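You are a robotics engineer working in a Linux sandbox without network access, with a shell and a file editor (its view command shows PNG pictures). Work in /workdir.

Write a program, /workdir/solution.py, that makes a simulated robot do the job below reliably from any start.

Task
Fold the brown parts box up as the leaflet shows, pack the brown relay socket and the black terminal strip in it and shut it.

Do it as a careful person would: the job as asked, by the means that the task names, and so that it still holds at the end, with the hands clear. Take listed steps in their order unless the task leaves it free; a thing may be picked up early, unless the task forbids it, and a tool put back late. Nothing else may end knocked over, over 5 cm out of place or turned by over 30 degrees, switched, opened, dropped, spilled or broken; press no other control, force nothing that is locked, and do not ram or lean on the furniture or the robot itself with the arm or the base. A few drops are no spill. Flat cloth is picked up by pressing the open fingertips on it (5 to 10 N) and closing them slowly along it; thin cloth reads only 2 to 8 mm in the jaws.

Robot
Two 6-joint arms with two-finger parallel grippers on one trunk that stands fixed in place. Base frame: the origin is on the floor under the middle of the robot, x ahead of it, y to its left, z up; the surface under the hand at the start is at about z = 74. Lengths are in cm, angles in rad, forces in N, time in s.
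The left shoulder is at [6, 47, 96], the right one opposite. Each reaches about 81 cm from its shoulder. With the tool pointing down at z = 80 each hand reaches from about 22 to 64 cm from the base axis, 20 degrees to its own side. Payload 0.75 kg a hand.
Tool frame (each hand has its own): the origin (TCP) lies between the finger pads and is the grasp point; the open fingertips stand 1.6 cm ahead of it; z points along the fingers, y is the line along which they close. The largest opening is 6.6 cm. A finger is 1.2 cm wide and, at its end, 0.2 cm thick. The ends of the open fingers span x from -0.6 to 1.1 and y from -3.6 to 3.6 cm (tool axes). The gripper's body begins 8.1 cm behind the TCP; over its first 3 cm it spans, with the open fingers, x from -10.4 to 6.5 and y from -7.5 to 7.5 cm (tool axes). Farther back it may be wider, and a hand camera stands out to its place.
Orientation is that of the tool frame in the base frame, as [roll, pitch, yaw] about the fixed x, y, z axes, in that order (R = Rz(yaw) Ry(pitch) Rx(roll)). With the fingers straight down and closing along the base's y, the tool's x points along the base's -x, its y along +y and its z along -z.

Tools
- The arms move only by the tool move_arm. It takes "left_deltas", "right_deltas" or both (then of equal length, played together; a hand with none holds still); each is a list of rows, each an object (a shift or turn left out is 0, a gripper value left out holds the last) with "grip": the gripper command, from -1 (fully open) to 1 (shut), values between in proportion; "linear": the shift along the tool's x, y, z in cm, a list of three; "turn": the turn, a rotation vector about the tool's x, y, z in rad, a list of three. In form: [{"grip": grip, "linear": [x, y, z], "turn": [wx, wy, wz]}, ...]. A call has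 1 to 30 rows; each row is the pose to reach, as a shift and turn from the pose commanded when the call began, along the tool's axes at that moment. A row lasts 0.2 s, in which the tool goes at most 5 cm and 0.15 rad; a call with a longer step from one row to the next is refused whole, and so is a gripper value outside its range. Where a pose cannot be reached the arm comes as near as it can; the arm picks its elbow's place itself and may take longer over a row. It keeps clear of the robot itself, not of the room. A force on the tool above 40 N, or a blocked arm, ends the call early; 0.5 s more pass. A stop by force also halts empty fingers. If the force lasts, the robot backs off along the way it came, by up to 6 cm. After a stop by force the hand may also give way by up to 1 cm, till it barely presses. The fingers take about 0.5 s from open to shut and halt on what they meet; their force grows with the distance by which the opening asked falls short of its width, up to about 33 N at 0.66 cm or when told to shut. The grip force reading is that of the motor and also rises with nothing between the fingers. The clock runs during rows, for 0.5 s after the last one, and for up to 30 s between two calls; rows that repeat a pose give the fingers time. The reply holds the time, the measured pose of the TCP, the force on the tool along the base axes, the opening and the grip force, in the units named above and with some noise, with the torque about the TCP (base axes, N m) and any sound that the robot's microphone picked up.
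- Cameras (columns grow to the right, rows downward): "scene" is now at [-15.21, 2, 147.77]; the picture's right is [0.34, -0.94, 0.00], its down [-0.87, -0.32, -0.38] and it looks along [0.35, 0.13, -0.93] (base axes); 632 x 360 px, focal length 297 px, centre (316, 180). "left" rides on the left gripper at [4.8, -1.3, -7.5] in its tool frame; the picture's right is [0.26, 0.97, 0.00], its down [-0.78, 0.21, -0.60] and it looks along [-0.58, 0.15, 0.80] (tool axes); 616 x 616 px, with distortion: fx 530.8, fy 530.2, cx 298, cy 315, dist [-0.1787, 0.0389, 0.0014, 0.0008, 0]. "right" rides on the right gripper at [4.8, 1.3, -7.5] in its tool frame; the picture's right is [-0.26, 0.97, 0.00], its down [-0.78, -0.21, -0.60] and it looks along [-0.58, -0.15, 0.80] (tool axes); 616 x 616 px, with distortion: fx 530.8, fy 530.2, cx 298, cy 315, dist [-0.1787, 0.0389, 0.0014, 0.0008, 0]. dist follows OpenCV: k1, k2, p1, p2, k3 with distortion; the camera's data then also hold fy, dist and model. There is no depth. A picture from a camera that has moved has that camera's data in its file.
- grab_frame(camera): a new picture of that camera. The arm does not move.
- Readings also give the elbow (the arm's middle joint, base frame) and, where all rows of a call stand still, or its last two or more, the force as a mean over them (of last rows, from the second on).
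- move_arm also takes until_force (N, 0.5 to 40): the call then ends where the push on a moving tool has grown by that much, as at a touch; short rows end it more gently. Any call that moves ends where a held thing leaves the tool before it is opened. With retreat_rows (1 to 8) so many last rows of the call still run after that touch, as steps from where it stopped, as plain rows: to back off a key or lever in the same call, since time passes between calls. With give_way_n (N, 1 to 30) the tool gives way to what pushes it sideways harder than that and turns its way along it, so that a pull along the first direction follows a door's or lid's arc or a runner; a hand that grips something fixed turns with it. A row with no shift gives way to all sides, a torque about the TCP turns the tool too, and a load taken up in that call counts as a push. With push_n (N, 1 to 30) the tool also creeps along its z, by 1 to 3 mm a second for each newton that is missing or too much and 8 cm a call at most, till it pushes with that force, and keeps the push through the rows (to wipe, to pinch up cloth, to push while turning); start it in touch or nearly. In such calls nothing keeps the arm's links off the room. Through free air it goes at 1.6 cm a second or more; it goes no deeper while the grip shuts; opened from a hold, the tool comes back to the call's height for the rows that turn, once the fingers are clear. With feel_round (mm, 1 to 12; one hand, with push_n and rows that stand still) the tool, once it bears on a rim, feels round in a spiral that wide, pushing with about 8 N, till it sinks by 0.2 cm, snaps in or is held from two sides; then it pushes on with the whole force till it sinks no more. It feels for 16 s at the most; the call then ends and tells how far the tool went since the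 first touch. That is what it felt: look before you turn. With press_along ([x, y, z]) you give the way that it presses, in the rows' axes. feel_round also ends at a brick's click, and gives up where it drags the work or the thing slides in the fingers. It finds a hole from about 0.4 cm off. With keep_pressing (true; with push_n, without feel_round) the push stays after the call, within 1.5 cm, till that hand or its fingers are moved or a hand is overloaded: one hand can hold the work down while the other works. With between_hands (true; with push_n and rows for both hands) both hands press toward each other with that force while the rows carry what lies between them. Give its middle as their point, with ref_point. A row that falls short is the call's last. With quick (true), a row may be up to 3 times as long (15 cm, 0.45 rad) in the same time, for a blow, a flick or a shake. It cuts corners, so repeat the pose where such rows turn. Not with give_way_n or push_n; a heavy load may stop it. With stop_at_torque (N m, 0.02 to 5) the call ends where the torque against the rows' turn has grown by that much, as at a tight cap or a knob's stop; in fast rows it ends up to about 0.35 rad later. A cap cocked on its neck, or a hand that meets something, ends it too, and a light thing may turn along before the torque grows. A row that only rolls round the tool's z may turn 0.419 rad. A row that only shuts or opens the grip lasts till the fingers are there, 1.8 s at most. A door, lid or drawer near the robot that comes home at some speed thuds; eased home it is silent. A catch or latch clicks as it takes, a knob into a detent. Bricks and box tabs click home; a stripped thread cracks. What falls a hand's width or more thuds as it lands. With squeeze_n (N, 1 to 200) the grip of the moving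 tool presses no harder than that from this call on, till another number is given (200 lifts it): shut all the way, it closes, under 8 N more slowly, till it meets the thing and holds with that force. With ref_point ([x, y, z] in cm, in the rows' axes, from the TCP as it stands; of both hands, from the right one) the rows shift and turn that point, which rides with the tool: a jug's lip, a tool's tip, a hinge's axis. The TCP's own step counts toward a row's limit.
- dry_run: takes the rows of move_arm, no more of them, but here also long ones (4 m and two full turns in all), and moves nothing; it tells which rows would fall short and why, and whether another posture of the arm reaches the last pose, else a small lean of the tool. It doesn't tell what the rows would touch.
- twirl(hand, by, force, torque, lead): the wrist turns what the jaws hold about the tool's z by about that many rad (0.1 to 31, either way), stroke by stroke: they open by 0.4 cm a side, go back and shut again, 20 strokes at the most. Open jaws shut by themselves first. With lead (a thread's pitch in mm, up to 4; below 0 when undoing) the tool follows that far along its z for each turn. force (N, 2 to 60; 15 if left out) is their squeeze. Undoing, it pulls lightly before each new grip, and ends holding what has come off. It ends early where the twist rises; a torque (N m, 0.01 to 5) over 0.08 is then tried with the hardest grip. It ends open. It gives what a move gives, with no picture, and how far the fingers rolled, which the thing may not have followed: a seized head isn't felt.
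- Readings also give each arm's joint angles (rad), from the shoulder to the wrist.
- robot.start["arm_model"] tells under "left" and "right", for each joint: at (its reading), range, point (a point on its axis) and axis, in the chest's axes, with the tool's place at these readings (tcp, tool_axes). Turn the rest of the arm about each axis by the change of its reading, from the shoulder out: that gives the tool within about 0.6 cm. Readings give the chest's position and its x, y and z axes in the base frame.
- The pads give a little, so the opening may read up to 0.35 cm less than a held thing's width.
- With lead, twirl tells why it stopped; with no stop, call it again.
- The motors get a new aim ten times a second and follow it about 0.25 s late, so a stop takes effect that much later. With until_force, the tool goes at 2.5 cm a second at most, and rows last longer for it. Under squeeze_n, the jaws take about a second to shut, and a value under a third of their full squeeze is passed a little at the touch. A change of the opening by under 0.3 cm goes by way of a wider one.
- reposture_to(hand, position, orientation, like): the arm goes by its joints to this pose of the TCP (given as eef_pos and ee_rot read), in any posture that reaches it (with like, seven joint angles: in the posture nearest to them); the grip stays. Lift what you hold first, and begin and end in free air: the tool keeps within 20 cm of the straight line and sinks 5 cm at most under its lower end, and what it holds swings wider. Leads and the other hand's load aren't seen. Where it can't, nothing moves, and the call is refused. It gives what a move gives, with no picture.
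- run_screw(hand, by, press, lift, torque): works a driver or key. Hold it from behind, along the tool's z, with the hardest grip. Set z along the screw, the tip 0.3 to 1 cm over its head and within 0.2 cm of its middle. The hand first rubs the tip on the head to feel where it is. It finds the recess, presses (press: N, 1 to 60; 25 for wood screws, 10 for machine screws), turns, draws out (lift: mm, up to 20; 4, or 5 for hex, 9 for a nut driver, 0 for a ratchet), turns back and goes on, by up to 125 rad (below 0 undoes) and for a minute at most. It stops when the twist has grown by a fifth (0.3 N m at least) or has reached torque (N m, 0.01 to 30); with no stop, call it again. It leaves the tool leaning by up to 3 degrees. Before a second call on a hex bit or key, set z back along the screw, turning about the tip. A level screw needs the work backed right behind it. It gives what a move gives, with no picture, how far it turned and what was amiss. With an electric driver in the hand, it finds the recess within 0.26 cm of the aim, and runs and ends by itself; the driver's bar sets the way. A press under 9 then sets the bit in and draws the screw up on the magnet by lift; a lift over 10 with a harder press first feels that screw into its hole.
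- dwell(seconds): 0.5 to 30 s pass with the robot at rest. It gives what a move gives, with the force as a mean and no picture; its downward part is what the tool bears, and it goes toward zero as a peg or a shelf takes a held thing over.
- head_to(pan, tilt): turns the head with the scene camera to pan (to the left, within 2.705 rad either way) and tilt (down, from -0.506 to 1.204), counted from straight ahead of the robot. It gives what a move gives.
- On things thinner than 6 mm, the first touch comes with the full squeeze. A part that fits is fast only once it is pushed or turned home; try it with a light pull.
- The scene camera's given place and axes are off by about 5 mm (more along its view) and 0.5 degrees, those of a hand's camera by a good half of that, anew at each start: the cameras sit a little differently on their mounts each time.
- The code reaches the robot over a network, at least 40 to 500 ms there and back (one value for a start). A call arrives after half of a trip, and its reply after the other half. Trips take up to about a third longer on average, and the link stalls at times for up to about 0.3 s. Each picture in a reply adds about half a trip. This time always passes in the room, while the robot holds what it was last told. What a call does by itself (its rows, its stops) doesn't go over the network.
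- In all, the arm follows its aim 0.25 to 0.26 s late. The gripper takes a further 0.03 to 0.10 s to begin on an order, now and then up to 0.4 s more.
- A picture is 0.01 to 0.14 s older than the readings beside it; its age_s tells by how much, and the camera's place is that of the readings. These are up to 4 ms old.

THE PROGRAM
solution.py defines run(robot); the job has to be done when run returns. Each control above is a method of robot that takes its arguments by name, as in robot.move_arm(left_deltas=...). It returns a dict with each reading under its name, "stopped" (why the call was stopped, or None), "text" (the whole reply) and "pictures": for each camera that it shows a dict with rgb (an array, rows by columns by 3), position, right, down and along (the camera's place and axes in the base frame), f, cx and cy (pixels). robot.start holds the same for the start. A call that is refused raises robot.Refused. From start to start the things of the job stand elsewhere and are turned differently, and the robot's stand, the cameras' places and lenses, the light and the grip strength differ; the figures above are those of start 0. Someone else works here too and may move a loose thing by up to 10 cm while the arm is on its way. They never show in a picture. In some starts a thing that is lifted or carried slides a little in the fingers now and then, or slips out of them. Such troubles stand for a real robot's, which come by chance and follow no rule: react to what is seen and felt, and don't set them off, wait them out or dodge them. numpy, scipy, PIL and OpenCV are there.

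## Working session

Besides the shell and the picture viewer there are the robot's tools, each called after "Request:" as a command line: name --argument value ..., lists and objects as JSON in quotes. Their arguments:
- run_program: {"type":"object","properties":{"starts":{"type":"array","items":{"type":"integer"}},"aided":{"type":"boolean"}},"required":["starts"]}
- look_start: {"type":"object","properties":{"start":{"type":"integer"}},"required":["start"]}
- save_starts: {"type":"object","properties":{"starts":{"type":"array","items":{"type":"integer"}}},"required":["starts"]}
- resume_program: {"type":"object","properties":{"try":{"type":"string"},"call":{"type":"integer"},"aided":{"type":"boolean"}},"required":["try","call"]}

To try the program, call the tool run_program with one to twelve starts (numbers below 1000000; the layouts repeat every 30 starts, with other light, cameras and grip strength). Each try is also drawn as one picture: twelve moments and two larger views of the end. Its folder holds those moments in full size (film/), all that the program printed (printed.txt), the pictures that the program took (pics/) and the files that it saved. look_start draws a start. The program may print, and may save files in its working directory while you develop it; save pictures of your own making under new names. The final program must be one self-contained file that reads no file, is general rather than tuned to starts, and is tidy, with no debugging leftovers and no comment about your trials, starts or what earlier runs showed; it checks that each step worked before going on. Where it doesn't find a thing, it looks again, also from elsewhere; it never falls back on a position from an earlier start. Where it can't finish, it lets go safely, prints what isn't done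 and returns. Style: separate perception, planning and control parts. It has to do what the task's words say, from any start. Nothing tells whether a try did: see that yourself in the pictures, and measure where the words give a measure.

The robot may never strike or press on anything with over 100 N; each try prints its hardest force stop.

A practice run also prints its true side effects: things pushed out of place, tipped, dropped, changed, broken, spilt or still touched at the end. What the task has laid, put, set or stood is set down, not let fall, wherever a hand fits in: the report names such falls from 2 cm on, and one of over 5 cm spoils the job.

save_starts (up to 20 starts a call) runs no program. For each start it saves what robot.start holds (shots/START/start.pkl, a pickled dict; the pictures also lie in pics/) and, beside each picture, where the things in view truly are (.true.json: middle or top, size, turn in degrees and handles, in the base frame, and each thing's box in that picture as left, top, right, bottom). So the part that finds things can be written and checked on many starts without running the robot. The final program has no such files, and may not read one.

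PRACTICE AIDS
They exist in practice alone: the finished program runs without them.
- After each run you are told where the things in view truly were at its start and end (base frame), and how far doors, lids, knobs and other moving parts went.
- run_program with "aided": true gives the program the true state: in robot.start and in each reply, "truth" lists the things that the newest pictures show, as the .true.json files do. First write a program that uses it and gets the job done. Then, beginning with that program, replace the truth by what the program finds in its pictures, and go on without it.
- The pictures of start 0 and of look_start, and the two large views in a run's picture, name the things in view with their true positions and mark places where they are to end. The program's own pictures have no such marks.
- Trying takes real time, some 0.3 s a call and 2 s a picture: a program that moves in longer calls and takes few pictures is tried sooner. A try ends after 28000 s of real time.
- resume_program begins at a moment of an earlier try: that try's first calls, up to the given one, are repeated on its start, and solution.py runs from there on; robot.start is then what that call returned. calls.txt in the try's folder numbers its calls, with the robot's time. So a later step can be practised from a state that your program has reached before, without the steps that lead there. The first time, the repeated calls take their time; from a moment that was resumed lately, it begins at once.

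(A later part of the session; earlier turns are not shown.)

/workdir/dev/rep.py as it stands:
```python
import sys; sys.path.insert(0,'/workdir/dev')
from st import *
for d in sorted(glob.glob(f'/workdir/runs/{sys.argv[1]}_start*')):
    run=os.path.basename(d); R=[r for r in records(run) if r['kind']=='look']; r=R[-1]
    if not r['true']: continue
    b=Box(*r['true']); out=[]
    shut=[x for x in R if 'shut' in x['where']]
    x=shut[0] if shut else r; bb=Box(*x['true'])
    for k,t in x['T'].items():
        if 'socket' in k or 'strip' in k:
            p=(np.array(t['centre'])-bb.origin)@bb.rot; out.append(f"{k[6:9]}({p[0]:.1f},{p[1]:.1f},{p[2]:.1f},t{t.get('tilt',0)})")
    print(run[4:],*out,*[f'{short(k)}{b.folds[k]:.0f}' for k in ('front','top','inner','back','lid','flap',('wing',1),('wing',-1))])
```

Request:
run_program --starts '[47,34,48,53,54,56,57,59,41,43,31,44]' --aided true

```text
start 47: the program ran to its end; ended at 826 s after 384 calls; force stops 0; side effects: none; picture: runs/066_start47/film.png
truly, at the start (base frame, cm): brown parts box middle [35.2, -3.7, 74.1], turned 157.0 degrees; brown relay socket middle [42.6, 35.9, 75.9], turned -13.0 degrees; brown parts box inside top [35.1, -3.8, 74.3], turned 157.0 degrees; black terminal strip middle [39.2, 26.1, 75.9], turned 62.0 degrees; brown parts box back wall middle [31.1, -13.3, 74.1], turned to -0.0 degrees (shut 90.0, open 0.0); brown parts box left side middle [46.2, -8.4, 74.1], turned to -0.0 degrees (shut 90.0, open 0.0); brown parts box front wall middle [39.3, 5.9, 74.1], turned to -0.0 degrees (shut 90.0, open 0.0); brown parts box right side middle [24.2, 1.0, 74.1], turned to -0.0 degrees (shut 90.0, open 0.0); brown parts box left back ear middle [42.1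, -17.8, 74.1], turned to 0.0 degrees (shut 90.0, open 0.0); brown parts box wall top middle [40.5, 8.8, 74.1], turned to -0.0 degrees (shut 90.0, open 0.0); brown parts box left front ear middle [50.2, 1.1, 74.1], turned to -0.0 degrees (shut 90.0, open 0.0); brown parts box right front ear middle [28.3, 10.4, 74.1], turned to -0.0 degrees (shut 90.0, open 0.0); brown parts box inner wall middle [41.7, 11.5, 74.1], turned to -0.0 degrees (shut 90.0, open 0.0); brown parts box lid middle [27.2, -22.4, 74.1], turned to -0.0 degrees (shut 90.0, open 0.0); order board middle [41.0, 30.7, 74.5], turned -18.0 degrees; brown parts box left lid wing middle [37.0, -26.9, 74.1], turned to 0.0 degrees (shut 90.0, open 0.0)
truly, at the end (base frame, cm): brown relay socket middle [38.9, -8.2, 75.2], turned -88.0 degrees; order board middle [41.0, 30.7, 74.5], turned -18.0 degrees; brown parts box lid middle [35.9, -9.7, 79.4], turned to 94.3 degrees (shut 90.0, open 0.0); brown parts box right side middle [26.7, -9.3, 76.9], turned to 90.2 degrees (shut 90.0, open 0.0)
truly, parts that move: brown parts box back wall turns from 90 (shut) to 0 (open) degrees: -0 at the start, -1.6 to 90.5 on the way, 87.8 at the end; brown parts box left side turns from 90 (shut) to 0 (open) degrees: -0 at the start, -0 to 157.6 on the way, 89.7 at the end; brown parts box front wall turns from 90 (shut) to 0 (open) degrees: -0 at the start, -1.9 to 90.5 on the way, 89.5 at the end; brown parts box right side turns from 90 (shut) to 0 (open) degrees: -0 at the start, -0 to 157.6 on the way, 90.2 at the end; brown parts box left back ear turns from 90 (shut) to 0 (open) degrees: 0 at the start, -61.5 to 150.9 on the way, 89.5 at the end; brown parts box wall top turns from 90 (shut) to 0 (open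) degrees: -0 at the start, -0.2 to 97.1 on the way, 93.2 at the end; brown parts box left front ear turns from 90 (shut) to 0 (open) degrees: -0 at the start, -67.7 to 153.7 on the way, 89.6 at the end; brown parts box right front ear turns from 90 (shut) to 0 (open) degrees: -0 at the start, -67.7 to 147.4 on the way, 89.6 at the end
DONE

start 34: the program ran to its end; ended at 804 s after 369 calls; force stops 1, the hardest at 40 N; side effects: none; picture: runs/066_start34/film.png
truly, at the start (base frame, cm): brown parts box middle [31.4, -14.9, 74.1], turned 161.0 degrees; brown relay socket middle [31.9, 19.6, 75.9], turned 52.0 degrees; brown parts box inside top [31.4, -15.1, 74.3], turned 161.0 degrees; black terminal strip middle [39.3, 12.2, 75.9], turned 127.0 degrees; order board middle [35.9, 15.8, 74.5], turned 47.0 degrees; brown parts box inner wall middle [36.9, 0.7, 74.1], turned to -0.0 degrees (shut 90.0, open 0.0); brown parts box wall top middle [35.9, -2.1, 74.1], turned to -0.0 degrees (shut 90.0, open 0.0); brown parts box front wall middle [34.8, -5.0, 74.1], turned to -0.0 degrees (shut 90.0, open 0.0); brown parts box right front ear middle [23.5, -1.3, 74.1], turned to -0.0 degrees (shut 90.0, open 0.0); brown parts box left side middle [42.7, -18.8, 74.1], turned to -0.0 degrees (shut 90.0, open 0.0); brown parts box left back ear middle [39.3, -28.5, 74.1], turned to 0.0 degrees (shut 90.0, open 0.0); brown parts box back wall middle [28.0, -24.7, 74.1], turned to -0.0 degrees (shut 90.0, open 0.0); brown parts box left front ear middle [46.0, -9.1, 74.1], turned to -0.0 degrees (shut 90.0, open 0.0); box leaflet middle [61.9, -18.3, 87.3], turned -91.0 degrees; brown parts box left lid wing middle [34.8, -38.0, 74.1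], turned to 0.0 degrees (shut 90.0, open 0.0); brown parts box lid middle [24.7, -34.1, 74.1], turned to -0.0 degrees (shut 90.0, open 0.0)
truly, at the end (base frame, cm): brown relay socket middle [39.5, -9.0, 75.2], turned 1.0 degrees; order board middle [35.9, 15.8, 74.5], turned 47.0 degrees; folded blue t-shirt middle [40.1, 74.9, 76.9], turned -179.0 degrees; folded blue t-shirt middle [40.6, 74.3, 74.9], turned 179.0 degrees; brown parts box lid middle [36.2, -9.9, 79.3], turned to 94.8 degrees (shut 90.0, open 0.0); brown parts box right side middle [27.1, -9.1, 76.9], turned to 89.9 degrees (shut 90.0, open 0.0)
truly, parts that move: brown parts box inner wall turns from 90 (shut) to 0 (open) degrees: -0 at the start, -0 to 109.1 on the way, 85.6 at the end; brown parts box wall top turns from 90 (shut) to 0 (open) degrees: -0 at the start, -0.2 to 97.7 on the way, 93.6 at the end; brown parts box front wall turns from 90 (shut) to 0 (open) degrees: -0 at the start, -2.3 to 90.6 on the way, 89.5 at the end; brown parts box right front ear turns from 90 (shut) to 0 (open) degrees: -0 at the start, -67.8 to 148.5 on the way, 89.6 at the end; brown parts box left side turns from 90 (shut) to 0 (open) degrees: -0 at the start, -0 to 158.7 on the way, 89.7 at the end; brown parts box left back ear turns from 90 (shut) to 0 (open) degrees: 0 at the start, -65.9 to 154.6 on the way, 89.5 at the end; brown parts box back wall turns from 90 (shut) to 0 (open) degrees: -0 at the start, -0.8 to 90.5 on the way, 87.9 at the end; brown parts box left front ear turns from 90 (shut) to 0 (open) degrees: -0 at the start, -71.2 to 155.3 on the way, 89.6 at the end
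lining the blank up: a move ended early: stopped in row 4 (right hand): the force on the tool passed its limit at 40 N (the readings are from after the stop); the commanded pose is now the measured one
DONE

start 48: the program ran to its end; ended at 805 s after 381 calls; force stops 0; side effects: none; picture: runs/066_start48/film.png
truly, at the start (base frame, cm): brown parts box middle [29.1, -6.0, 74.1], turned -147.0 degrees; brown relay socket middle [35.1, 24.2, 75.9], turned 98.0 degrees; brown parts box inside top [29.2, -6.1, 74.3], turned -147.0 degrees; black terminal strip middle [45.5, 24.6, 75.9], turned 173.0 degrees; order board middle [40.6, 24.6, 74.5], turned 93.0 degrees; brown parts box left front ear middle [33.6, 9.1, 74.1], turned to -0.0 degrees (shut 90.0, open 0.0); brown parts box front wall middle [23.5, 2.8, 74.1], turned to -0.0 degrees (shut 90.0, open 0.0); brown parts box back wall middle [34.7, -14.7, 74.1], turned to -0.0 degrees (shut 90.0, open 0.0); brown parts box left side middle [39.1, 0.5, 74.1], turned to -0.0 degrees (shut 90.0, open 0.0); brown parts box right side middle [19.0, -12.4, 74.1], turned to -0.0 degrees (shut 90.0, open 0.0); brown parts box wall top middle [21.8, 5.4, 74.1], turned to -0.0 degrees (shut 90.0, open 0.0); brown parts box right back ear middle [24.6, -21.0, 74.1], turned to 0.0 degrees (shut 90.0, open 0.0); brown parts box left back ear middle [44.6, -8.2, 74.1], turned to 0.0 degrees (shut 90.0, open 0.0); brown parts box inner wall middle [20.2, 8.0, 74.1], turned to -0.0 degrees (shut 90.0, open 0.0); brown parts box lid middle [40.0, -23.1, 74.1], turned to 0.0 degrees (shut 90.0, open 0.0); brown parts box right lid wing middle [31.1, -29.2, 74.1], turned to 0.0 degrees (shut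 90.0, open 0.0)
truly, at the end (base frame, cm): black terminal strip middle [39.7, -8.9, 75.2], turned 91.0 degrees; order board middle [40.6, 24.6, 74.5], turned 93.0 degrees; brown parts box lid middle [36.3, -9.9, 79.3], turned to 94.8 degrees (shut 90.0, open 0.0); brown parts box right side middle [27.1, -9.6, 76.9], turned to 89.9 degrees (shut 90.0, open 0.0)
truly, parts that move: brown parts box left front ear turns from 90 (shut) to 0 (open) degrees: -0 at the start, -70.9 to 154.5 on the way, 89.6 at the end; brown parts box front wall turns from 90 (shut) to 0 (open) degrees: -0 at the start, -1.8 to 90.5 on the way, 89.5 at the end; brown parts box back wall turns from 90 (shut) to 0 (open) degrees: -0 at the start, -1.7 to 90.5 on the way, 87.9 at the end; brown parts box left side turns from 90 (shut) to 0 (open) degrees: -0 at the start, -0 to 158.7 on the way, 89.8 at the end; brown parts box right side turns from 90 (shut) to 0 (open) degrees: -0 at the start, -0 to 158.6 on the way, 89.9 at the end; brown parts box wall top turns from 90 (shut) to 0 (open) degrees: -0 at the start, -0.2 to 97.3 on the way, 94.1 at the end; brown parts box right back ear turns from 90 (shut) to 0 (open) degrees: 0 at the start, -65.5 to 151.6 on the way, 89.5 at the end; brown parts box left back ear turns from 90 (shut) to 0 (open) degrees: 0 at the start, -65.9 to 153.7 on the way, 89.5 at the end
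DONE

start 53: the program ran to its end; ended at 825 s after 395 calls; force stops 0; side effects: none; picture: runs/066_start53/film.png
truly, at the start (base frame, cm): brown parts box middle [44.6, -9.8, 74.1], turned 147.0 degrees; brown relay socket middle [36.9, 18.2, 75.9], turned -174.0 degrees; brown parts box inside top [44.5, -9.9, 74.3], turned 147.0 degrees; black terminal strip middle [37.0, 28.7, 75.9], turned -99.0 degrees; brown parts box right side middle [34.6, -3.3, 74.1], turned to -0.0 degrees (shut 90.0, open 0.0); brown parts box right back ear middle [29.0, -11.9, 74.1], turned to 0.0 degrees (shut 90.0, open 0.0); brown parts box back wall middle [38.9, -18.5, 74.1], turned to -0.0 degrees (shut 90.0, open 0.0); brown parts box right front ear middle [40.1, 5.3, 74.1], turned to -0.0 degrees (shut 90.0, open 0.0); brown parts box right lid wing middle [24.3, -21.3, 74.1], turned to 0.0 degrees (shut 90.0, open 0.0); brown parts box front wall middle [50.2, -1.0, 74.1], turned to -0.0 degrees (shut 90.0, open 0.0); brown parts box lid middle [33.5, -26.9, 74.1], turned to 0.0 degrees (shut 90.0, open 0.0); order board middle [36.8, 23.7, 74.5], turned -179.0 degrees; brown parts box wall top middle [51.9, 1.6, 74.1], turned to -0.0 degrees (shut 90.0, open 0.0); brown parts box left side middle [54.6, -16.3, 74.1], turned to -0.0 degrees (shut 90.0, open 0.0); brown parts box left back ear middle [49.0, -24.9, 74.1], turned to 0.0 degrees (shut 90.0, open 0.0); brown parts box inner wall middle [53.6, 4.1, 74.1], turned to -0.0 degrees (shut 90.0, open 0.0)
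truly, at the end (base frame, cm): brown parts box middle [35.7, -9.2, 74.1], turned 177.0 degrees; black terminal strip middle [39.1, -8.8, 75.2], turned -85.0 degrees; order board middle [36.8, 23.7, 74.5], turned -179.0 degrees; brown parts box right back ear middle [29.2, -16.3, 76.9], turned to 89.5 degrees (shut 90.0, open 0.0); brown parts box left back ear middle [41.6, -16.8, 76.9], turned to 89.5 degrees (shut 90.0, open 0.0); brown parts box lid middle [35.7, -9.9, 79.3], turned to 94.8 degrees (shut 90.0, open 0.0); brown parts box right lid wing middle [27.1, -9.3, 77.2], turned to 91.6 degrees (shut 90.0, open 0.0); brown parts box right side middle [26.6, -8.8, 76.9], turned to 89.9 degrees (shut 90.0, open 0.0)
truly, parts that move: brown parts box right side turns from 90 (shut) to 0 (open) degrees: -0 at the start, -0 to 157.7 on the way, 89.9 at the end; brown parts box right back ear turns from 90 (shut) to 0 (open) degrees: 0 at the start, -62.2 to 150.1 on the way, 89.5 at the end; brown parts box back wall turns from 90 (shut) to 0 (open) degrees: -0 at the start, -0.4 to 90.5 on the way, 87.9 at the end; brown parts box right front ear turns from 90 (shut) to 0 (open) degrees: -0 at the start, -68 to 150.6 on the way, 89.8 at the end; brown parts box right lid wing turns from 90 (shut) to 0 (open) degrees: 0 at the start, -0.2 to 154 on the way, 91.6 at the end; brown parts box front wall turns from 90 (shut) to 0 (open) degrees: -0 at the start, -0.6 to 90.5 on the way, 89.5 at the end; brown parts box lid turns from 90 (shut) to 0 (open) degrees: 0 at the start, -0.5 to 94.8 on the way, 94.8 at the end; brown parts box wall top turns from 90 (shut) to 0 (open) degrees: -0 at the start, -0.2 to 97.3 on the way, 94.2 at the end
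raising a side: it has sprung flat again
packing a part: the part has been moved
DONE

start 54: the program ran to its end; ended at 880 s after 336 calls; force stops 0; side effects: none; picture: runs/066_start54/film.png
truly, at the start (base frame, cm): brown parts box middle [39.2, -4.7, 74.1], turned -178.0 degrees; brown relay socket middle [46.5, 21.1, 75.9], turned 173.0 degrees; brown parts box inside top [39.2, -4.9, 74.3], turned -178.0 degrees; black terminal strip middle [49.0, 31.2, 75.9], turned -112.0 degrees; brown parts box right side middle [27.3, -5.2, 74.1], turned to -0.0 degrees (shut 90.0, open 0.0); brown parts box back wall middle [39.6, -15.2, 74.1], turned to -0.0 degrees (shut 90.0, open 0.0); brown parts box right back ear middle [27.7, -15.4, 74.1], turned to 0.0 degrees (shut 90.0, open 0.0); order board middle [47.7, 26.4, 74.5], turned 168.0 degrees; brown parts box right front ear middle [27.0, 5.1, 74.1], turned to -0.0 degrees (shut 90.0, open 0.0); brown parts box front wall middle [38.9, 5.7, 74.1], turned to -0.0 degrees (shut 90.0, open 0.0); brown parts box lid middle [40.0, -25.0, 74.1], turned to 0.0 degrees (shut 90.0, open 0.0); brown parts box right lid wing middle [29.2, -25.8, 74.1], turned to 0.0 degrees (shut 90.0, open 0.0); brown parts box left side middle [51.1, -4.3, 74.1], turned to -0.0 degrees (shut 90.0, open 0.0); brown parts box wall top middle [38.8, 8.8, 74.1], turned to -0.0 degrees (shut 90.0, open 0.0); brown parts box left back ear middle [51.5, -14.6, 74.1], turned to 0.0 degrees (shut 90.0, open 0.0); brown parts box inner wall middle [38.6, 11.8, 74.1], turned to -0.0 degrees (shut 90.0, open 0.0)
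truly, at the end (base frame, cm): black terminal strip middle [38.6, -9.3, 75.2], turned 179.0 degrees; order board middle [47.7, 26.4, 74.5], turned 168.0 degrees; brown parts box lid middle [35.3, -10.0, 79.4], turned to 94.5 degrees (shut 90.0, open 0.0); brown parts box right side middle [26.2, -9.0, 76.9], turned to 90.2 degrees (shut 90.0, open 0.0)
truly, parts that move: brown parts box right side turns from 90 (shut) to 0 (open) degrees: -0 at the start, -0 to 158.9 on the way, 90.2 at the end; brown parts box back wall turns from 90 (shut) to 0 (open) degrees: -0 at the start, -1.6 to 90.5 on the way, 87.8 at the end; brown parts box right back ear turns from 90 (shut) to 0 (open) degrees: 0 at the start, -64.7 to 150.8 on the way, 89.5 at the end; brown parts box right front ear turns from 90 (shut) to 0 (open) degrees: -0 at the start, -71.7 to 148.3 on the way, 89.6 at the end; brown parts box front wall turns from 90 (shut) to 0 (open) degrees: -0 at the start, -1.2 to 90.9 on the way, 89.5 at the end; brown parts box lid turns from 90 (shut) to 0 (open) degrees: 0 at the start, -0.5 to 94.5 on the way, 94.5 at the end; brown parts box right lid wing turns from 90 (shut) to 0 (open) degrees: 0 at the start, -0.2 to 154.3 on the way, 91.8 at the end; brown parts box left side turns from 90 (shut) to 0 (open) degrees: -0 at the start, -0 to 159.1 on the way, 89.7 at the end
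DONE

start 56: the program ran to its end; ended at 746 s after 367 calls; force stops 0; side effects: none; picture: runs/066_start56/film.png
truly, at the start (base frame, cm): brown parts box middle [44.0, -20.6, 74.1], turned 170.0 degrees; brown relay socket middle [57.8, 24.1, 75.9], turned 55.0 degrees; brown parts box inside top [44.0, -20.7, 74.3], turned 170.0 degrees; black terminal strip middle [65.7, 17.2, 75.9], turned 130.0 degrees; brown parts box right front ear middle [34.1, -8.4, 74.1], turned to -0.0 degrees (shut 90.0, open 0.0); brown parts box right side middle [32.3, -18.5, 74.1], turned to -0.0 degrees (shut 90.0, open 0.0); brown parts box front wall middle [45.8, -10.3, 74.1], turned to -0.0 degrees (shut 90.0, open 0.0); brown parts box wall top middle [46.4, -7.3, 74.1], turned to -0.0 degrees (shut 90.0, open 0.0); brown parts box right back ear middle [30.5, -28.6, 74.1], turned to 0.0 degrees (shut 90.0, open 0.0); brown parts box inner wall middle [46.9, -4.3, 74.1], turned to -0.0 degrees (shut 90.0, open 0.0); brown parts box back wall middle [42.2, -30.8, 74.1], turned to -0.0 degrees (shut 90.0, open 0.0); brown parts box left front ear middle [57.5, -12.5, 74.1], turned to -0.0 degrees (shut 90.0, open 0.0); brown parts box left side middle [55.8, -22.6, 74.1], turned to -0.0 degrees (shut 90.0, open 0.0); brown parts box right lid wing middle [29.8, -39.1, 74.1], turned to 0.0 degrees (shut 90.0, open 0.0); brown parts box lid middle [40.5, -40.6, 74.1], turned to 0.0 degrees (shut 90.0, open 0.0); brown parts box left back ear middle [54.0, -32.7, 74.1], turned to 0.0 degrees (shut 90.0, open 0.0)
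truly, at the end (base frame, cm): black terminal strip middle [39.8, -8.5, 75.2], turned 84.0 degrees; brown parts box back wall middle [36.3, -16.7, 76.9], turned to 87.9 degrees (shut 90.0, open 0.0); brown parts box lid middle [36.4, -9.6, 79.3], turned to 94.8 degrees (shut 90.0, open 0.0); brown parts box right side middle [27.2, -8.8, 76.9], turned to 90.0 degrees (shut 90.0, open 0.0); folded blue t-shirt middle [50.2, 74.9, 76.9], turned -179.0 degrees
truly, parts that move: brown parts box right front ear turns from 90 (shut) to 0 (open) degrees: -0 at the start, -69 to 147.5 on the way, 89.6 at the end; brown parts box right side turns from 90 (shut) to 0 (open) degrees: -0 at the start, -0 to 158 on the way, 90 at the end; brown parts box front wall turns from 90 (shut) to 0 (open) degrees: -0 at the start, -1.7 to 90.5 on the way, 89.5 at the end; brown parts box wall top turns from 90 (shut) to 0 (open) degrees: -0 at the start, -0.1 to 97.7 on the way, 94.5 at the end; brown parts box right back ear turns from 90 (shut) to 0 (open) degrees: 0 at the start, -64.2 to 151.2 on the way, 89.5 at the end; brown parts box inner wall turns from 90 (shut) to 0 (open) degrees: -0 at the start, -0 to 109.4 on the way, 84.7 at the end; brown parts box back wall turns from 90 (shut) to 0 (open) degrees: -0 at the start, -0.3 to 90.5 on the way, 87.9 at the end; brown parts box left front ear turns from 90 (shut) to 0 (open) degrees: -0 at the start, -73.6 to 155.1 on the way, 89.6 at the end
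DONE

start 57: the program ran to its end; ended at 828 s after 406 calls; force stops 0; side effects: none; picture: runs/066_start57/film.png
truly, at the start (base frame, cm): brown parts box middle [38.6, -10.6, 74.1], turned -180.0 degrees; brown relay socket middle [45.4, 19.1, 75.9], turned 100.0 degrees; brown parts box inside top [38.6, -10.8, 74.3], turned -180.0 degrees; black terminal strip middle [55.9, 19.8, 75.9], turned 175.0 degrees; brown parts box right side middle [26.6, -10.7, 74.1], turned to -0.0 degrees (shut 90.0, open 0.0); brown parts box right back ear middle [26.7, -21.0, 74.1], turned to 0.0 degrees (shut 90.0, open 0.0); brown parts box back wall middle [38.6, -21.0, 74.1], turned to -0.0 degrees (shut 90.0, open 0.0); brown parts box inner wall middle [38.4, 6.0, 74.1], turned to -0.0 degrees (shut 90.0, open 0.0); brown parts box right front ear middle [26.6, -0.4, 74.1], turned to -0.0 degrees (shut 90.0, open 0.0); brown parts box front wall middle [38.5, -0.2, 74.1], turned to -0.0 degrees (shut 90.0, open 0.0); brown parts box right lid wing middle [27.9, -31.3, 74.1], turned to 0.0 degrees (shut 90.0, open 0.0); brown parts box lid middle [38.7, -30.9, 74.1], turned to 0.0 degrees (shut 90.0, open 0.0); brown parts box wall top middle [38.5, 2.9, 74.1], turned to -0.0 degrees (shut 90.0, open 0.0); brown parts box left side middle [50.5, -10.5, 74.1], turned to -0.0 degrees (shut 90.0, open 0.0); brown parts box left back ear middle [50.5, -20.8, 74.1], turned to 0.0 degrees (shut 90.0, open 0.0); order board middle [50.9, 19.6, 74.5], turned 95.0 degrees
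truly, at the end (base frame, cm): black terminal strip middle [38.4, -9.2, 75.2], turned 87.0 degrees; brown parts box lid middle [35.2, -10.0, 79.3], turned to 94.7 degrees (shut 90.0, open 0.0); order board middle [50.9, 19.6, 74.5], turned 95.0 degrees; brown parts box right side middle [26.0, -9.5, 76.9], turned to 90.3 degrees (shut 90.0, open 0.0)
truly, parts that move: brown parts box right side turns from 90 (shut) to 0 (open) degrees: -0 at the start, -0 to 157.8 on the way, 90.3 at the end; brown parts box right back ear turns from 90 (shut) to 0 (open) degrees: 0 at the start, -63.5 to 150.6 on the way, 89.5 at the end; brown parts box back wall turns from 90 (shut) to 0 (open) degrees: -0 at the start, -0.3 to 90.4 on the way, 87.9 at the end; brown parts box inner wall turns from 90 (shut) to 0 (open) degrees: -0 at the start, -0 to 109.9 on the way, 85.5 at the end; brown parts box right front ear turns from 90 (shut) to 0 (open) degrees: -0 at the start, -68.2 to 148.2 on the way, 90 at the end; brown parts box front wall turns from 90 (shut) to 0 (open) degrees: -0 at the start, -1.7 to 90.6 on the way, 89.5 at the end; brown parts box right lid wing turns from 90 (shut) to 0 (open) degrees: 0 at the start, 0 to 155.1 on the way, 92.2 at the end; brown parts box lid turns from 90 (shut) to 0 (open) degrees: 0 at the start, -0.3 to 94.7 on the way, 94.7 at the end
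raising a side: it has sprung flat again
DONE

start 59: the program ran to its end; ended at 756 s after 346 calls; force stops 0; side effects: none; picture: runs/066_start59/film.png
truly, at the start (base frame, cm): brown parts box middle [34.0, -24.5, 74.1], turned -172.0 degrees; brown relay socket middle [32.4, 18.5, 75.9], turned 37.0 degrees; brown parts box inside top [34.0, -24.7, 74.3], turned -172.0 degrees; black terminal strip middle [37.7, 9.5, 75.9], turned 112.0 degrees; brown parts box inner wall middle [31.7, -8.1, 74.1], turned to -0.0 degrees (shut 90.0, open 0.0); order board middle [35.3, 13.8, 74.5], turned 32.0 degrees; brown parts box wall top middle [32.1, -11.1, 74.1], turned to -0.0 degrees (shut 90.0, open 0.0); brown parts box front wall middle [32.5, -14.2, 74.1], turned to -0.0 degrees (shut 90.0, open 0.0); brown parts box left front ear middle [44.3, -12.7, 74.1], turned to -0.0 degrees (shut 90.0, open 0.0); brown parts box back wall middle [35.4, -34.8, 74.1], turned to -0.0 degrees (shut 90.0, open 0.0); brown parts box left back ear middle [47.2, -33.0, 74.1], turned to 0.0 degrees (shut 90.0, open 0.0); brown parts box right front ear middle [20.8, -16.0, 74.1], turned to -0.0 degrees (shut 90.0, open 0.0); brown parts box lid middle [36.8, -44.6, 74.1], turned to 0.0 degrees (shut 90.0, open 0.0); box leaflet middle [64.4, -29.5, 87.3], turned -101.0 degrees; brown parts box left lid wing middle [47.5, -43.5, 74.1], turned to 0.0 degrees (shut 90.0, open 0.0); brown parts box left side middle [45.8, -22.8, 74.1], turned to -0.0 degrees (shut 90.0, open 0.0)
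truly, at the end (base frame, cm): brown parts box middle [36.0, -9.2, 74.1], turned -178.0 degrees; brown relay socket middle [39.4, -8.7, 75.2], turned 4.0 degrees; folded blue t-shirt middle [40.2, 69.9, 76.9], turned -179.0 degrees; folded blue t-shirt middle [40.6, 69.3, 74.9], turned 179.0 degrees; order board middle [35.3, 13.8, 74.5], turned 32.0 degrees; brown parts box left back ear middle [42.4, -16.3, 76.9], turned to 89.5 degrees (shut 90.0, open 0.0); brown parts box lid middle [36.0, -9.9, 79.3], turned to 94.8 degrees (shut 90.0, open 0.0); brown parts box right side middle [26.8, -9.4, 76.9], turned to 89.9 degrees (shut 90.0, open 0.0)
truly, parts that move: brown parts box inner wall turns from 90 (shut) to 0 (open) degrees: -0 at the start, -0 to 109.5 on the way, 85.2 at the end; brown parts box wall top turns from 90 (shut) to 0 (open) degrees: -0 at the start, -0.1 to 97.9 on the way, 94.1 at the end; brown parts box front wall turns from 90 (shut) to 0 (open) degrees: -0 at the start, -1.5 to 90.5 on the way, 89.5 at the end; brown parts box left front ear turns from 90 (shut) to 0 (open) degrees: -0 at the start, -71.8 to 153.7 on the way, 89.6 at the end; brown parts box back wall turns from 90 (shut) to 0 (open) degrees: -0 at the start, -1.1 to 90.5 on the way, 87.9 at the end; brown parts box left back ear turns from 90 (shut) to 0 (open) degrees: 0 at the start, -67.1 to 155 on the way, 89.5 at the end; brown parts box right front ear turns from 90 (shut) to 0 (open) degrees: -0 at the start, -69.1 to 147.2 on the way, 89.6 at the end; brown parts box lid turns from 90 (shut) to 0 (open) degrees: 0 at the start, -0.4 to 94.8 on the way, 94.8 at the end
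DONE

start 41: the program ran to its end; ended at 836 s after 408 calls; force stops 0; side effects: none; picture: runs/066_start41/film.png
truly, at the start (base frame, cm): brown parts box middle [36.5, -2.8, 74.1], turned 162.0 degrees; brown relay socket middle [51.0, 26.8, 75.9], turned -92.0 degrees; brown parts box inside top [36.5, -3.0, 74.3], turned 162.0 degrees; black terminal strip middle [40.6, 28.4, 75.9], turned -17.0 degrees; brown parts box back wall middle [33.2, -12.7, 74.1], turned to -0.0 degrees (shut 90.0, open 0.0); brown parts box right back ear middle [22.0, -8.8, 74.1], turned to 0.0 degrees (shut 90.0, open 0.0); brown parts box right side middle [25.2, 0.9, 74.1], turned to -0.0 degrees (shut 90.0, open 0.0); brown parts box left back ear middle [44.6, -16.3, 74.1], turned to 0.0 degrees (shut 90.0, open 0.0); brown parts box left side middle [47.8, -6.6, 74.1], turned to -0.0 degrees (shut 90.0, open 0.0); brown parts box lid middle [30.1, -22.1, 74.1], turned to 0.0 degrees (shut 90.0, open 0.0); brown parts box front wall middle [39.8, 7.1, 74.1], turned to -0.0 degrees (shut 90.0, open 0.0); brown parts box right lid wing middle [19.8, -19.0, 74.1], turned to 0.0 degrees (shut 90.0, open 0.0); brown parts box left lid wing middle [40.3, -25.8, 74.1], turned to 0.0 degrees (shut 90.0, open 0.0); brown parts box wall top middle [40.8, 10.0, 74.1], turned to -0.0 degrees (shut 90.0, open 0.0); brown parts box right front ear middle [28.5, 10.7, 74.1], turned to -0.0 degrees (shut 90.0, open 0.0); order board middle [45.5, 27.5, 74.5], turned -97.0 degrees
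truly, at the end (base frame, cm): brown relay socket middle [39.6, -8.9, 75.2], turned -174.0 degrees; order board middle [45.5, 27.5, 74.5], turned -97.0 degrees; brown parts box lid middle [36.4, -10.1, 79.3], turned to 94.8 degrees (shut 90.0, open 0.0); brown parts box right side middle [27.2, -9.8, 76.9], turned to 90.0 degrees (shut 90.0, open 0.0)
truly, parts that move: brown parts box back wall turns from 90 (shut) to 0 (open) degrees: -0 at the start, -1.6 to 90.5 on the way, 87.9 at the end; brown parts box right back ear turns from 90 (shut) to 0 (open) degrees: 0 at the start, -63.7 to 151.7 on the way, 89.5 at the end; brown parts box right side turns from 90 (shut) to 0 (open) degrees: -0 at the start, -0 to 159.2 on the way, 90 at the end; brown parts box left back ear turns from 90 (shut) to 0 (open) degrees: 0 at the start, -68.4 to 155.9 on the way, 89.5 at the end; brown parts box left side turns from 90 (shut) to 0 (open) degrees: -0 at the start, -0 to 159.1 on the way, 89.8 at the end; brown parts box lid turns from 90 (shut) to 0 (open) degrees: 0 at the start, -0.5 to 94.8 on the way, 94.8 at the end; brown parts box front wall turns from 90 (shut) to 0 (open) degrees: -0 at the start, -0.9 to 90.5 on the way, 89.5 at the end; brown parts box right lid wing turns from 90 (shut) to 0 (open) degrees: 0 at the start, 0 to 153.1 on the way, 91.2 at the end
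shutting the lid: the flap does not go in
DONE

start 43: the program ran to its end; ended at 920 s after 421 calls; force stops 0; side effects: none; picture: runs/066_start43/film.png
truly, at the start (base frame, cm): brown parts box middle [39.7, -21.1, 74.1], turned 174.0 degrees; brown relay socket middle [43.7, 13.7, 75.9], turned -137.0 degrees; brown parts box inside top [39.7, -21.3, 74.3], turned 174.0 degrees; black terminal strip middle [37.4, 22.1, 75.9], turned -62.0 degrees; order board middle [40.3, 18.0, 74.5], turned -142.0 degrees; brown parts box front wall middle [40.9, -10.7, 74.1], turned to -0.0 degrees (shut 90.0, open 0.0); brown parts box right side middle [27.9, -19.8, 74.1], turned to -0.0 degrees (shut 90.0, open 0.0); brown parts box wall top middle [41.2, -7.7, 74.1], turned to -0.0 degrees (shut 90.0, open 0.0); brown parts box right front ear middle [29.0, -9.6, 74.1], turned to -0.0 degrees (shut 90.0, open 0.0); brown parts box inner wall middle [41.6, -4.6, 74.1], turned to -0.0 degrees (shut 90.0, open 0.0); brown parts box back wall middle [38.5, -31.5, 74.1], turned to -0.0 degrees (shut 90.0, open 0.0); brown parts box left side middle [51.6, -22.4, 74.1], turned to -0.0 degrees (shut 90.0, open 0.0); brown parts box right back ear middle [26.7, -29.9, 74.1], turned to 0.0 degrees (shut 90.0, open 0.0); brown parts box left front ear middle [52.7, -12.2, 74.1], turned to -0.0 degrees (shut 90.0, open 0.0); brown parts box left back ear middle [50.4, -32.6, 74.1], turned to 0.0 degrees (shut 90.0, open 0.0); brown parts box lid middle [37.4, -41.3, 74.1], turned to 0.0 degrees (shut 90.0, open 0.0)
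truly, at the end (base frame, cm): brown parts box middle [35.4, -9.4, 74.1], turned -177.0 degrees; black terminal strip middle [38.8, -9.1, 75.2], turned -86.0 degrees; order board middle [40.3, 18.0, 74.5], turned -142.0 degrees; brown parts box left back ear middle [42.0, -16.4, 76.9], turned to 89.5 degrees (shut 90.0, open 0.0); folded blue t-shirt middle [50.2, 69.9, 76.9], turned -179.0 degrees; brown parts box lid middle [35.5, -10.1, 79.3], turned to 94.8 degrees (shut 90.0, open 0.0); brown parts box right side middle [26.3, -9.9, 76.9], turned to 89.9 degrees (shut 90.0, open 0.0); folded blue t-shirt middle [50.6, 69.3, 74.9], turned 179.0 degrees
truly, parts that move: brown parts box front wall turns from 90 (shut) to 0 (open) degrees: -0 at the start, -0.1 to 90.5 on the way, 89.5 at the end; brown parts box right side turns from 90 (shut) to 0 (open) degrees: -0 at the start, -0 to 159.2 on the way, 89.9 at the end; brown parts box wall top turns from 90 (shut) to 0 (open) degrees: -0 at the start, -0.2 to 97.1 on the way, 93.5 at the end; brown parts box right front ear turns from 90 (shut) to 0 (open) degrees: -0 at the start, -72.6 to 147.7 on the way, 89.6 at the end; brown parts box inner wall turns from 90 (shut) to 0 (open) degrees: -0 at the start, -0 to 109.6 on the way, 85.7 at the end; brown parts box back wall turns from 90 (shut) to 0 (open) degrees: -0 at the start, -0.9 to 90.5 on the way, 87.9 at the end; brown parts box left side turns from 90 (shut) to 0 (open) degrees: -0 at the start, -0 to 158.6 on the way, 89.7 at the end; brown parts box right back ear turns from 90 (shut) to 0 (open) degrees: 0 at the start, -63.6 to 148.8 on the way, 89.5 at the end
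raising a side: it has sprung flat again
shutting the lid: the wings do not go in
DONE

start 31: the program ran to its end; ended at 903 s after 406 calls; force stops 0; side effects: none; picture: runs/066_start31/film.png
truly, at the start (base frame, cm): brown parts box middle [38.9, -10.0, 74.1], turned 167.0 degrees; brown relay socket middle [40.9, 26.0, 75.9], turned -75.0 degrees; brown parts box inside top [38.9, -10.2, 74.3], turned 167.0 degrees; black terminal strip middle [30.6, 24.5, 75.9], turned 0.0 degrees; order board middle [35.5, 25.1, 74.5], turned -80.0 degrees; brown parts box right side middle [27.3, -7.3, 74.1], turned to -0.0 degrees (shut 90.0, open 0.0); brown parts box right front ear middle [29.6, 2.6, 74.1], turned to -0.0 degrees (shut 90.0, open 0.0); brown parts box inner wall middle [42.6, 6.1, 74.1], turned to -0.0 degrees (shut 90.0, open 0.0); brown parts box right back ear middle [25.0, -17.3, 74.1], turned to 0.0 degrees (shut 90.0, open 0.0); brown parts box wall top middle [41.9, 3.1, 74.1], turned to -0.0 degrees (shut 90.0, open 0.0); brown parts box front wall middle [41.3, 0.1, 74.1], turned to -0.0 degrees (shut 90.0, open 0.0); brown parts box back wall middle [36.5, -20.2, 74.1], turned to -0.0 degrees (shut 90.0, open 0.0); brown parts box right lid wing middle [23.7, -27.7, 74.1], turned to 0.0 degrees (shut 90.0, open 0.0); brown parts box lid middle [34.3, -29.8, 74.1], turned to 0.0 degrees (shut 90.0, open 0.0); brown parts box left side middle [50.5, -12.7, 74.1], turned to -0.0 degrees (shut 90.0, open 0.0); brown parts box left back ear middle [48.2, -22.7, 74.1], turned to 0.0 degrees (shut 90.0, open 0.0)
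truly, at the end (base frame, cm): brown relay socket middle [38.4, -8.8, 75.2], turned -179.0 degrees; order board middle [35.5, 25.1, 74.5], turned -80.0 degrees; brown parts box lid middle [35.2, -10.2, 79.3], turned to 94.8 degrees (shut 90.0, open 0.0); brown parts box right side middle [26.0, -9.7, 76.9], turned to 90.2 degrees (shut 90.0, open 0.0); folded blue t-shirt middle [40.2, 79.9, 76.9], turned -179.0 degrees
truly, parts that move: brown parts box right side turns from 90 (shut) to 0 (open) degrees: -0 at the start, -0 to 158.7 on the way, 90.2 at the end; brown parts box right front ear turns from 90 (shut) to 0 (open) degrees: -0 at the start, -71 to 147.5 on the way, 89.6 at the end; brown parts box inner wall turns from 90 (shut) to 0 (open) degrees: -0 at the start, -0 to 109.7 on the way, 85.4 at the end; brown parts box right back ear turns from 90 (shut) to 0 (open) degrees: 0 at the start, -66.5 to 152.1 on the way, 89.5 at the end; brown parts box wall top turns from 90 (shut) to 0 (open) degrees: -0 at the start, -0.2 to 97.5 on the way, 93.9 at the end; brown parts box front wall turns from 90 (shut) to 0 (open) degrees: -0 at the start, -0.8 to 90.6 on the way, 89.5 at the end; brown parts box back wall turns from 90 (shut) to 0 (open) degrees: -0 at the start, -0.1 to 90.5 on the way, 87.9 at the end; brown parts box right lid wing turns from 90 (shut) to 0 (open) degrees: 0 at the start, -0.4 to 154.4 on the way, 92 at the end
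packing a part: the part has been moved
shutting the lid: the wings do not go in
DONE

start 44: the program ran to its end; ended at 1026 s after 433 calls; force stops 0; side effects: none; picture: runs/066_start44/film.png
truly, at the start (base frame, cm): brown parts box middle [37.9, -11.1, 74.1], turned -177.0 degrees; brown relay socket middle [33.6, 21.2, 75.9], turned 95.0 degrees; brown parts box inside top [37.9, -11.3, 74.3], turned -177.0 degrees; black terminal strip middle [44.0, 21.0, 75.9], turned 170.0 degrees; brown parts box right side middle [26.0, -11.8, 74.1], turned to -0.0 degrees (shut 90.0, open 0.0); brown parts box back wall middle [38.4, -21.5, 74.1], turned to -0.0 degrees (shut 90.0, open 0.0); brown parts box front wall middle [37.3, -0.7, 74.1], turned to -0.0 degrees (shut 90.0, open 0.0); brown parts box right back ear middle [26.5, -22.0, 74.1], turned to 0.0 degrees (shut 90.0, open 0.0); brown parts box right front ear middle [25.4, -1.5, 74.1], turned to -0.0 degrees (shut 90.0, open 0.0); brown parts box wall top middle [37.1, 2.4, 74.1], turned to -0.0 degrees (shut 90.0, open 0.0); brown parts box left side middle [49.8, -10.5, 74.1], turned to -0.0 degrees (shut 90.0, open 0.0); brown parts box inner wall middle [37.0, 5.4, 74.1], turned to -0.0 degrees (shut 90.0, open 0.0); order board middle [39.1, 21.3, 74.5], turned 90.0 degrees; brown parts box left back ear middle [50.3, -20.7, 74.1], turned to 0.0 degrees (shut 90.0, open 0.0); brown parts box left front ear middle [49.2, -0.2, 74.1], turned to -0.0 degrees (shut 90.0, open 0.0); brown parts box lid middle [39.0, -31.4, 74.1], turned to 0.0 degrees (shut 90.0, open 0.0)
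truly, at the end (base frame, cm): black terminal strip middle [38.7, -9.3, 75.2], turned 90.0 degrees; order board middle [39.0, 21.1, 74.5], turned 90.0 degrees; brown parts box back wall middle [35.8, -17.3, 76.9], turned to 87.9 degrees (shut 90.0, open 0.0); brown parts box lid middle [35.7, -10.3, 79.3], turned to 94.8 degrees (shut 90.0, open 0.0); brown parts box right side middle [26.5, -9.7, 76.9], turned to 90.2 degrees (shut 90.0, open 0.0); folded blue t-shirt middle [40.2, 79.9, 76.9], turned -179.0 degrees
truly, parts that move: brown parts box right side turns from 90 (shut) to 0 (open) degrees: -0 at the start, -0 to 158.3 on the way, 90.2 at the end; brown parts box back wall turns from 90 (shut) to 0 (open) degrees: -0 at the start, -1.1 to 90.7 on the way, 87.9 at the end; brown parts box front wall turns from 90 (shut) to 0 (open) degrees: -0 at the start, -0.5 to 90.6 on the way, 89.5 at the end; brown parts box right back ear turns from 90 (shut) to 0 (open) degrees: 0 at the start, -65 to 151.7 on the way, 89.5 at the end; brown parts box right front ear turns from 90 (shut) to 0 (open) degrees: -0 at the start, -69.9 to 148.4 on the way, 89.6 at the end; brown parts box wall top turns from 90 (shut) to 0 (open) degrees: -0 at the start, -0.1 to 97.6 on the way, 94.6 at the end; brown parts box left side turns from 90 (shut) to 0 (open) degrees: -0 at the start, -0 to 158.7 on the way, 89.8 at the end; brown parts box inner wall turns from 90 (shut) to 0 (open) degrees: -0 at the start, -0 to 109.5 on the way, 84.7 at the end
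raising a side: it has sprung flat again
shutting the lid: the wings do not go in
DONE
```

```bash
cd /workdir && mkdir -p old/src11b && cp src/*.py old/src11b/ && grep -c INJECTED runs/066_*/log.txt; python3 dev/rep.py 066; wc -l src/*.py
```

```text
runs/066_start31/log.txt:1
runs/066_start34/log.txt:0
runs/066_start41/log.txt:0
runs/066_start43/log.txt:1
runs/066_start44/log.txt:1
runs/066_start47/log.txt:0
runs/066_start48/log.txt:0
runs/066_start53/log.txt:0
runs/066_start54/log.txt:0
runs/066_start56/log.txt:0
runs/066_start57/log.txt:0
runs/066_start59/log.txt:0
start31 rel(0.5,-3.2,1.2,t0) ter(0.6,3.5,1.2,t0) fr90 to94 in85 ba88 li95 fl53 wN92 wF94
start34 rel(0.1,-3.3,1.2,t0) ter(0.0,3.6,1.2,t0) fr90 to94 in86 ba88 li95 fl53 wN92 wF92
start41 rel(0.3,-3.3,1.2,t0) ter(0.3,3.3,1.2,t0) fr90 to94 in85 ba88 li95 fl63 wN92 wF93
start43 rel(0.0,3.4,1.2,t0) ter(0.1,-3.4,1.2,t0) fr90 to94 in86 ba88 li95 fl106 wN93 wF91
start44 rel(0.5,3.4,1.2,t0) ter(0.1,-3.0,1.2,t0) fr90 to95 in84 ba88 li95 fl52 wN92 wF93
start47 rel(0.4,-3.1,1.2,t0) ter(0.1,3.5,1.2,t0) fr90 to93 in86 ba88 li94 fl98 wN92 wF92
start48 rel(0.4,3.3,1.2,t0) ter(0.1,-3.5,1.2,t0) fr90 to94 in85 ba88 li95 fl102 wN90 wF92
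start53 rel(0.2,3.4,1.2,t0) ter(0.5,-3.3,1.2,t0) fr90 to95 in85 ba88 li95 fl53 wN92 wF92
start54 rel(0.1,3.6,1.2,t0) ter(0.1,-3.2,1.2,t0) fr90 to92 in87 ba88 li94 fl54 wN92 wF91
start56 rel(0.4,3.0,1.2,t0) ter(0.4,-3.4,1.2,t0) fr90 to95 in85 ba88 li95 fl52 wN92 wF92
start57 rel(0.1,3.2,1.2,t0) ter(0.0,-3.3,1.2,t0) fr90 to94 in86 ba88 li95 fl109 wN92 wF92
start59 rel(0.3,-3.4,1.2,t0) ter(0.2,3.6,1.2,t0) fr90 to94 in85 ba88 li95 fl52 wN92 wF92
  285 src/a_base.py
  415 src/b_perception.py
  407 src/c_planning.py
  197 src/d_control.py
  575 src/e_job.py
 1879 total
```

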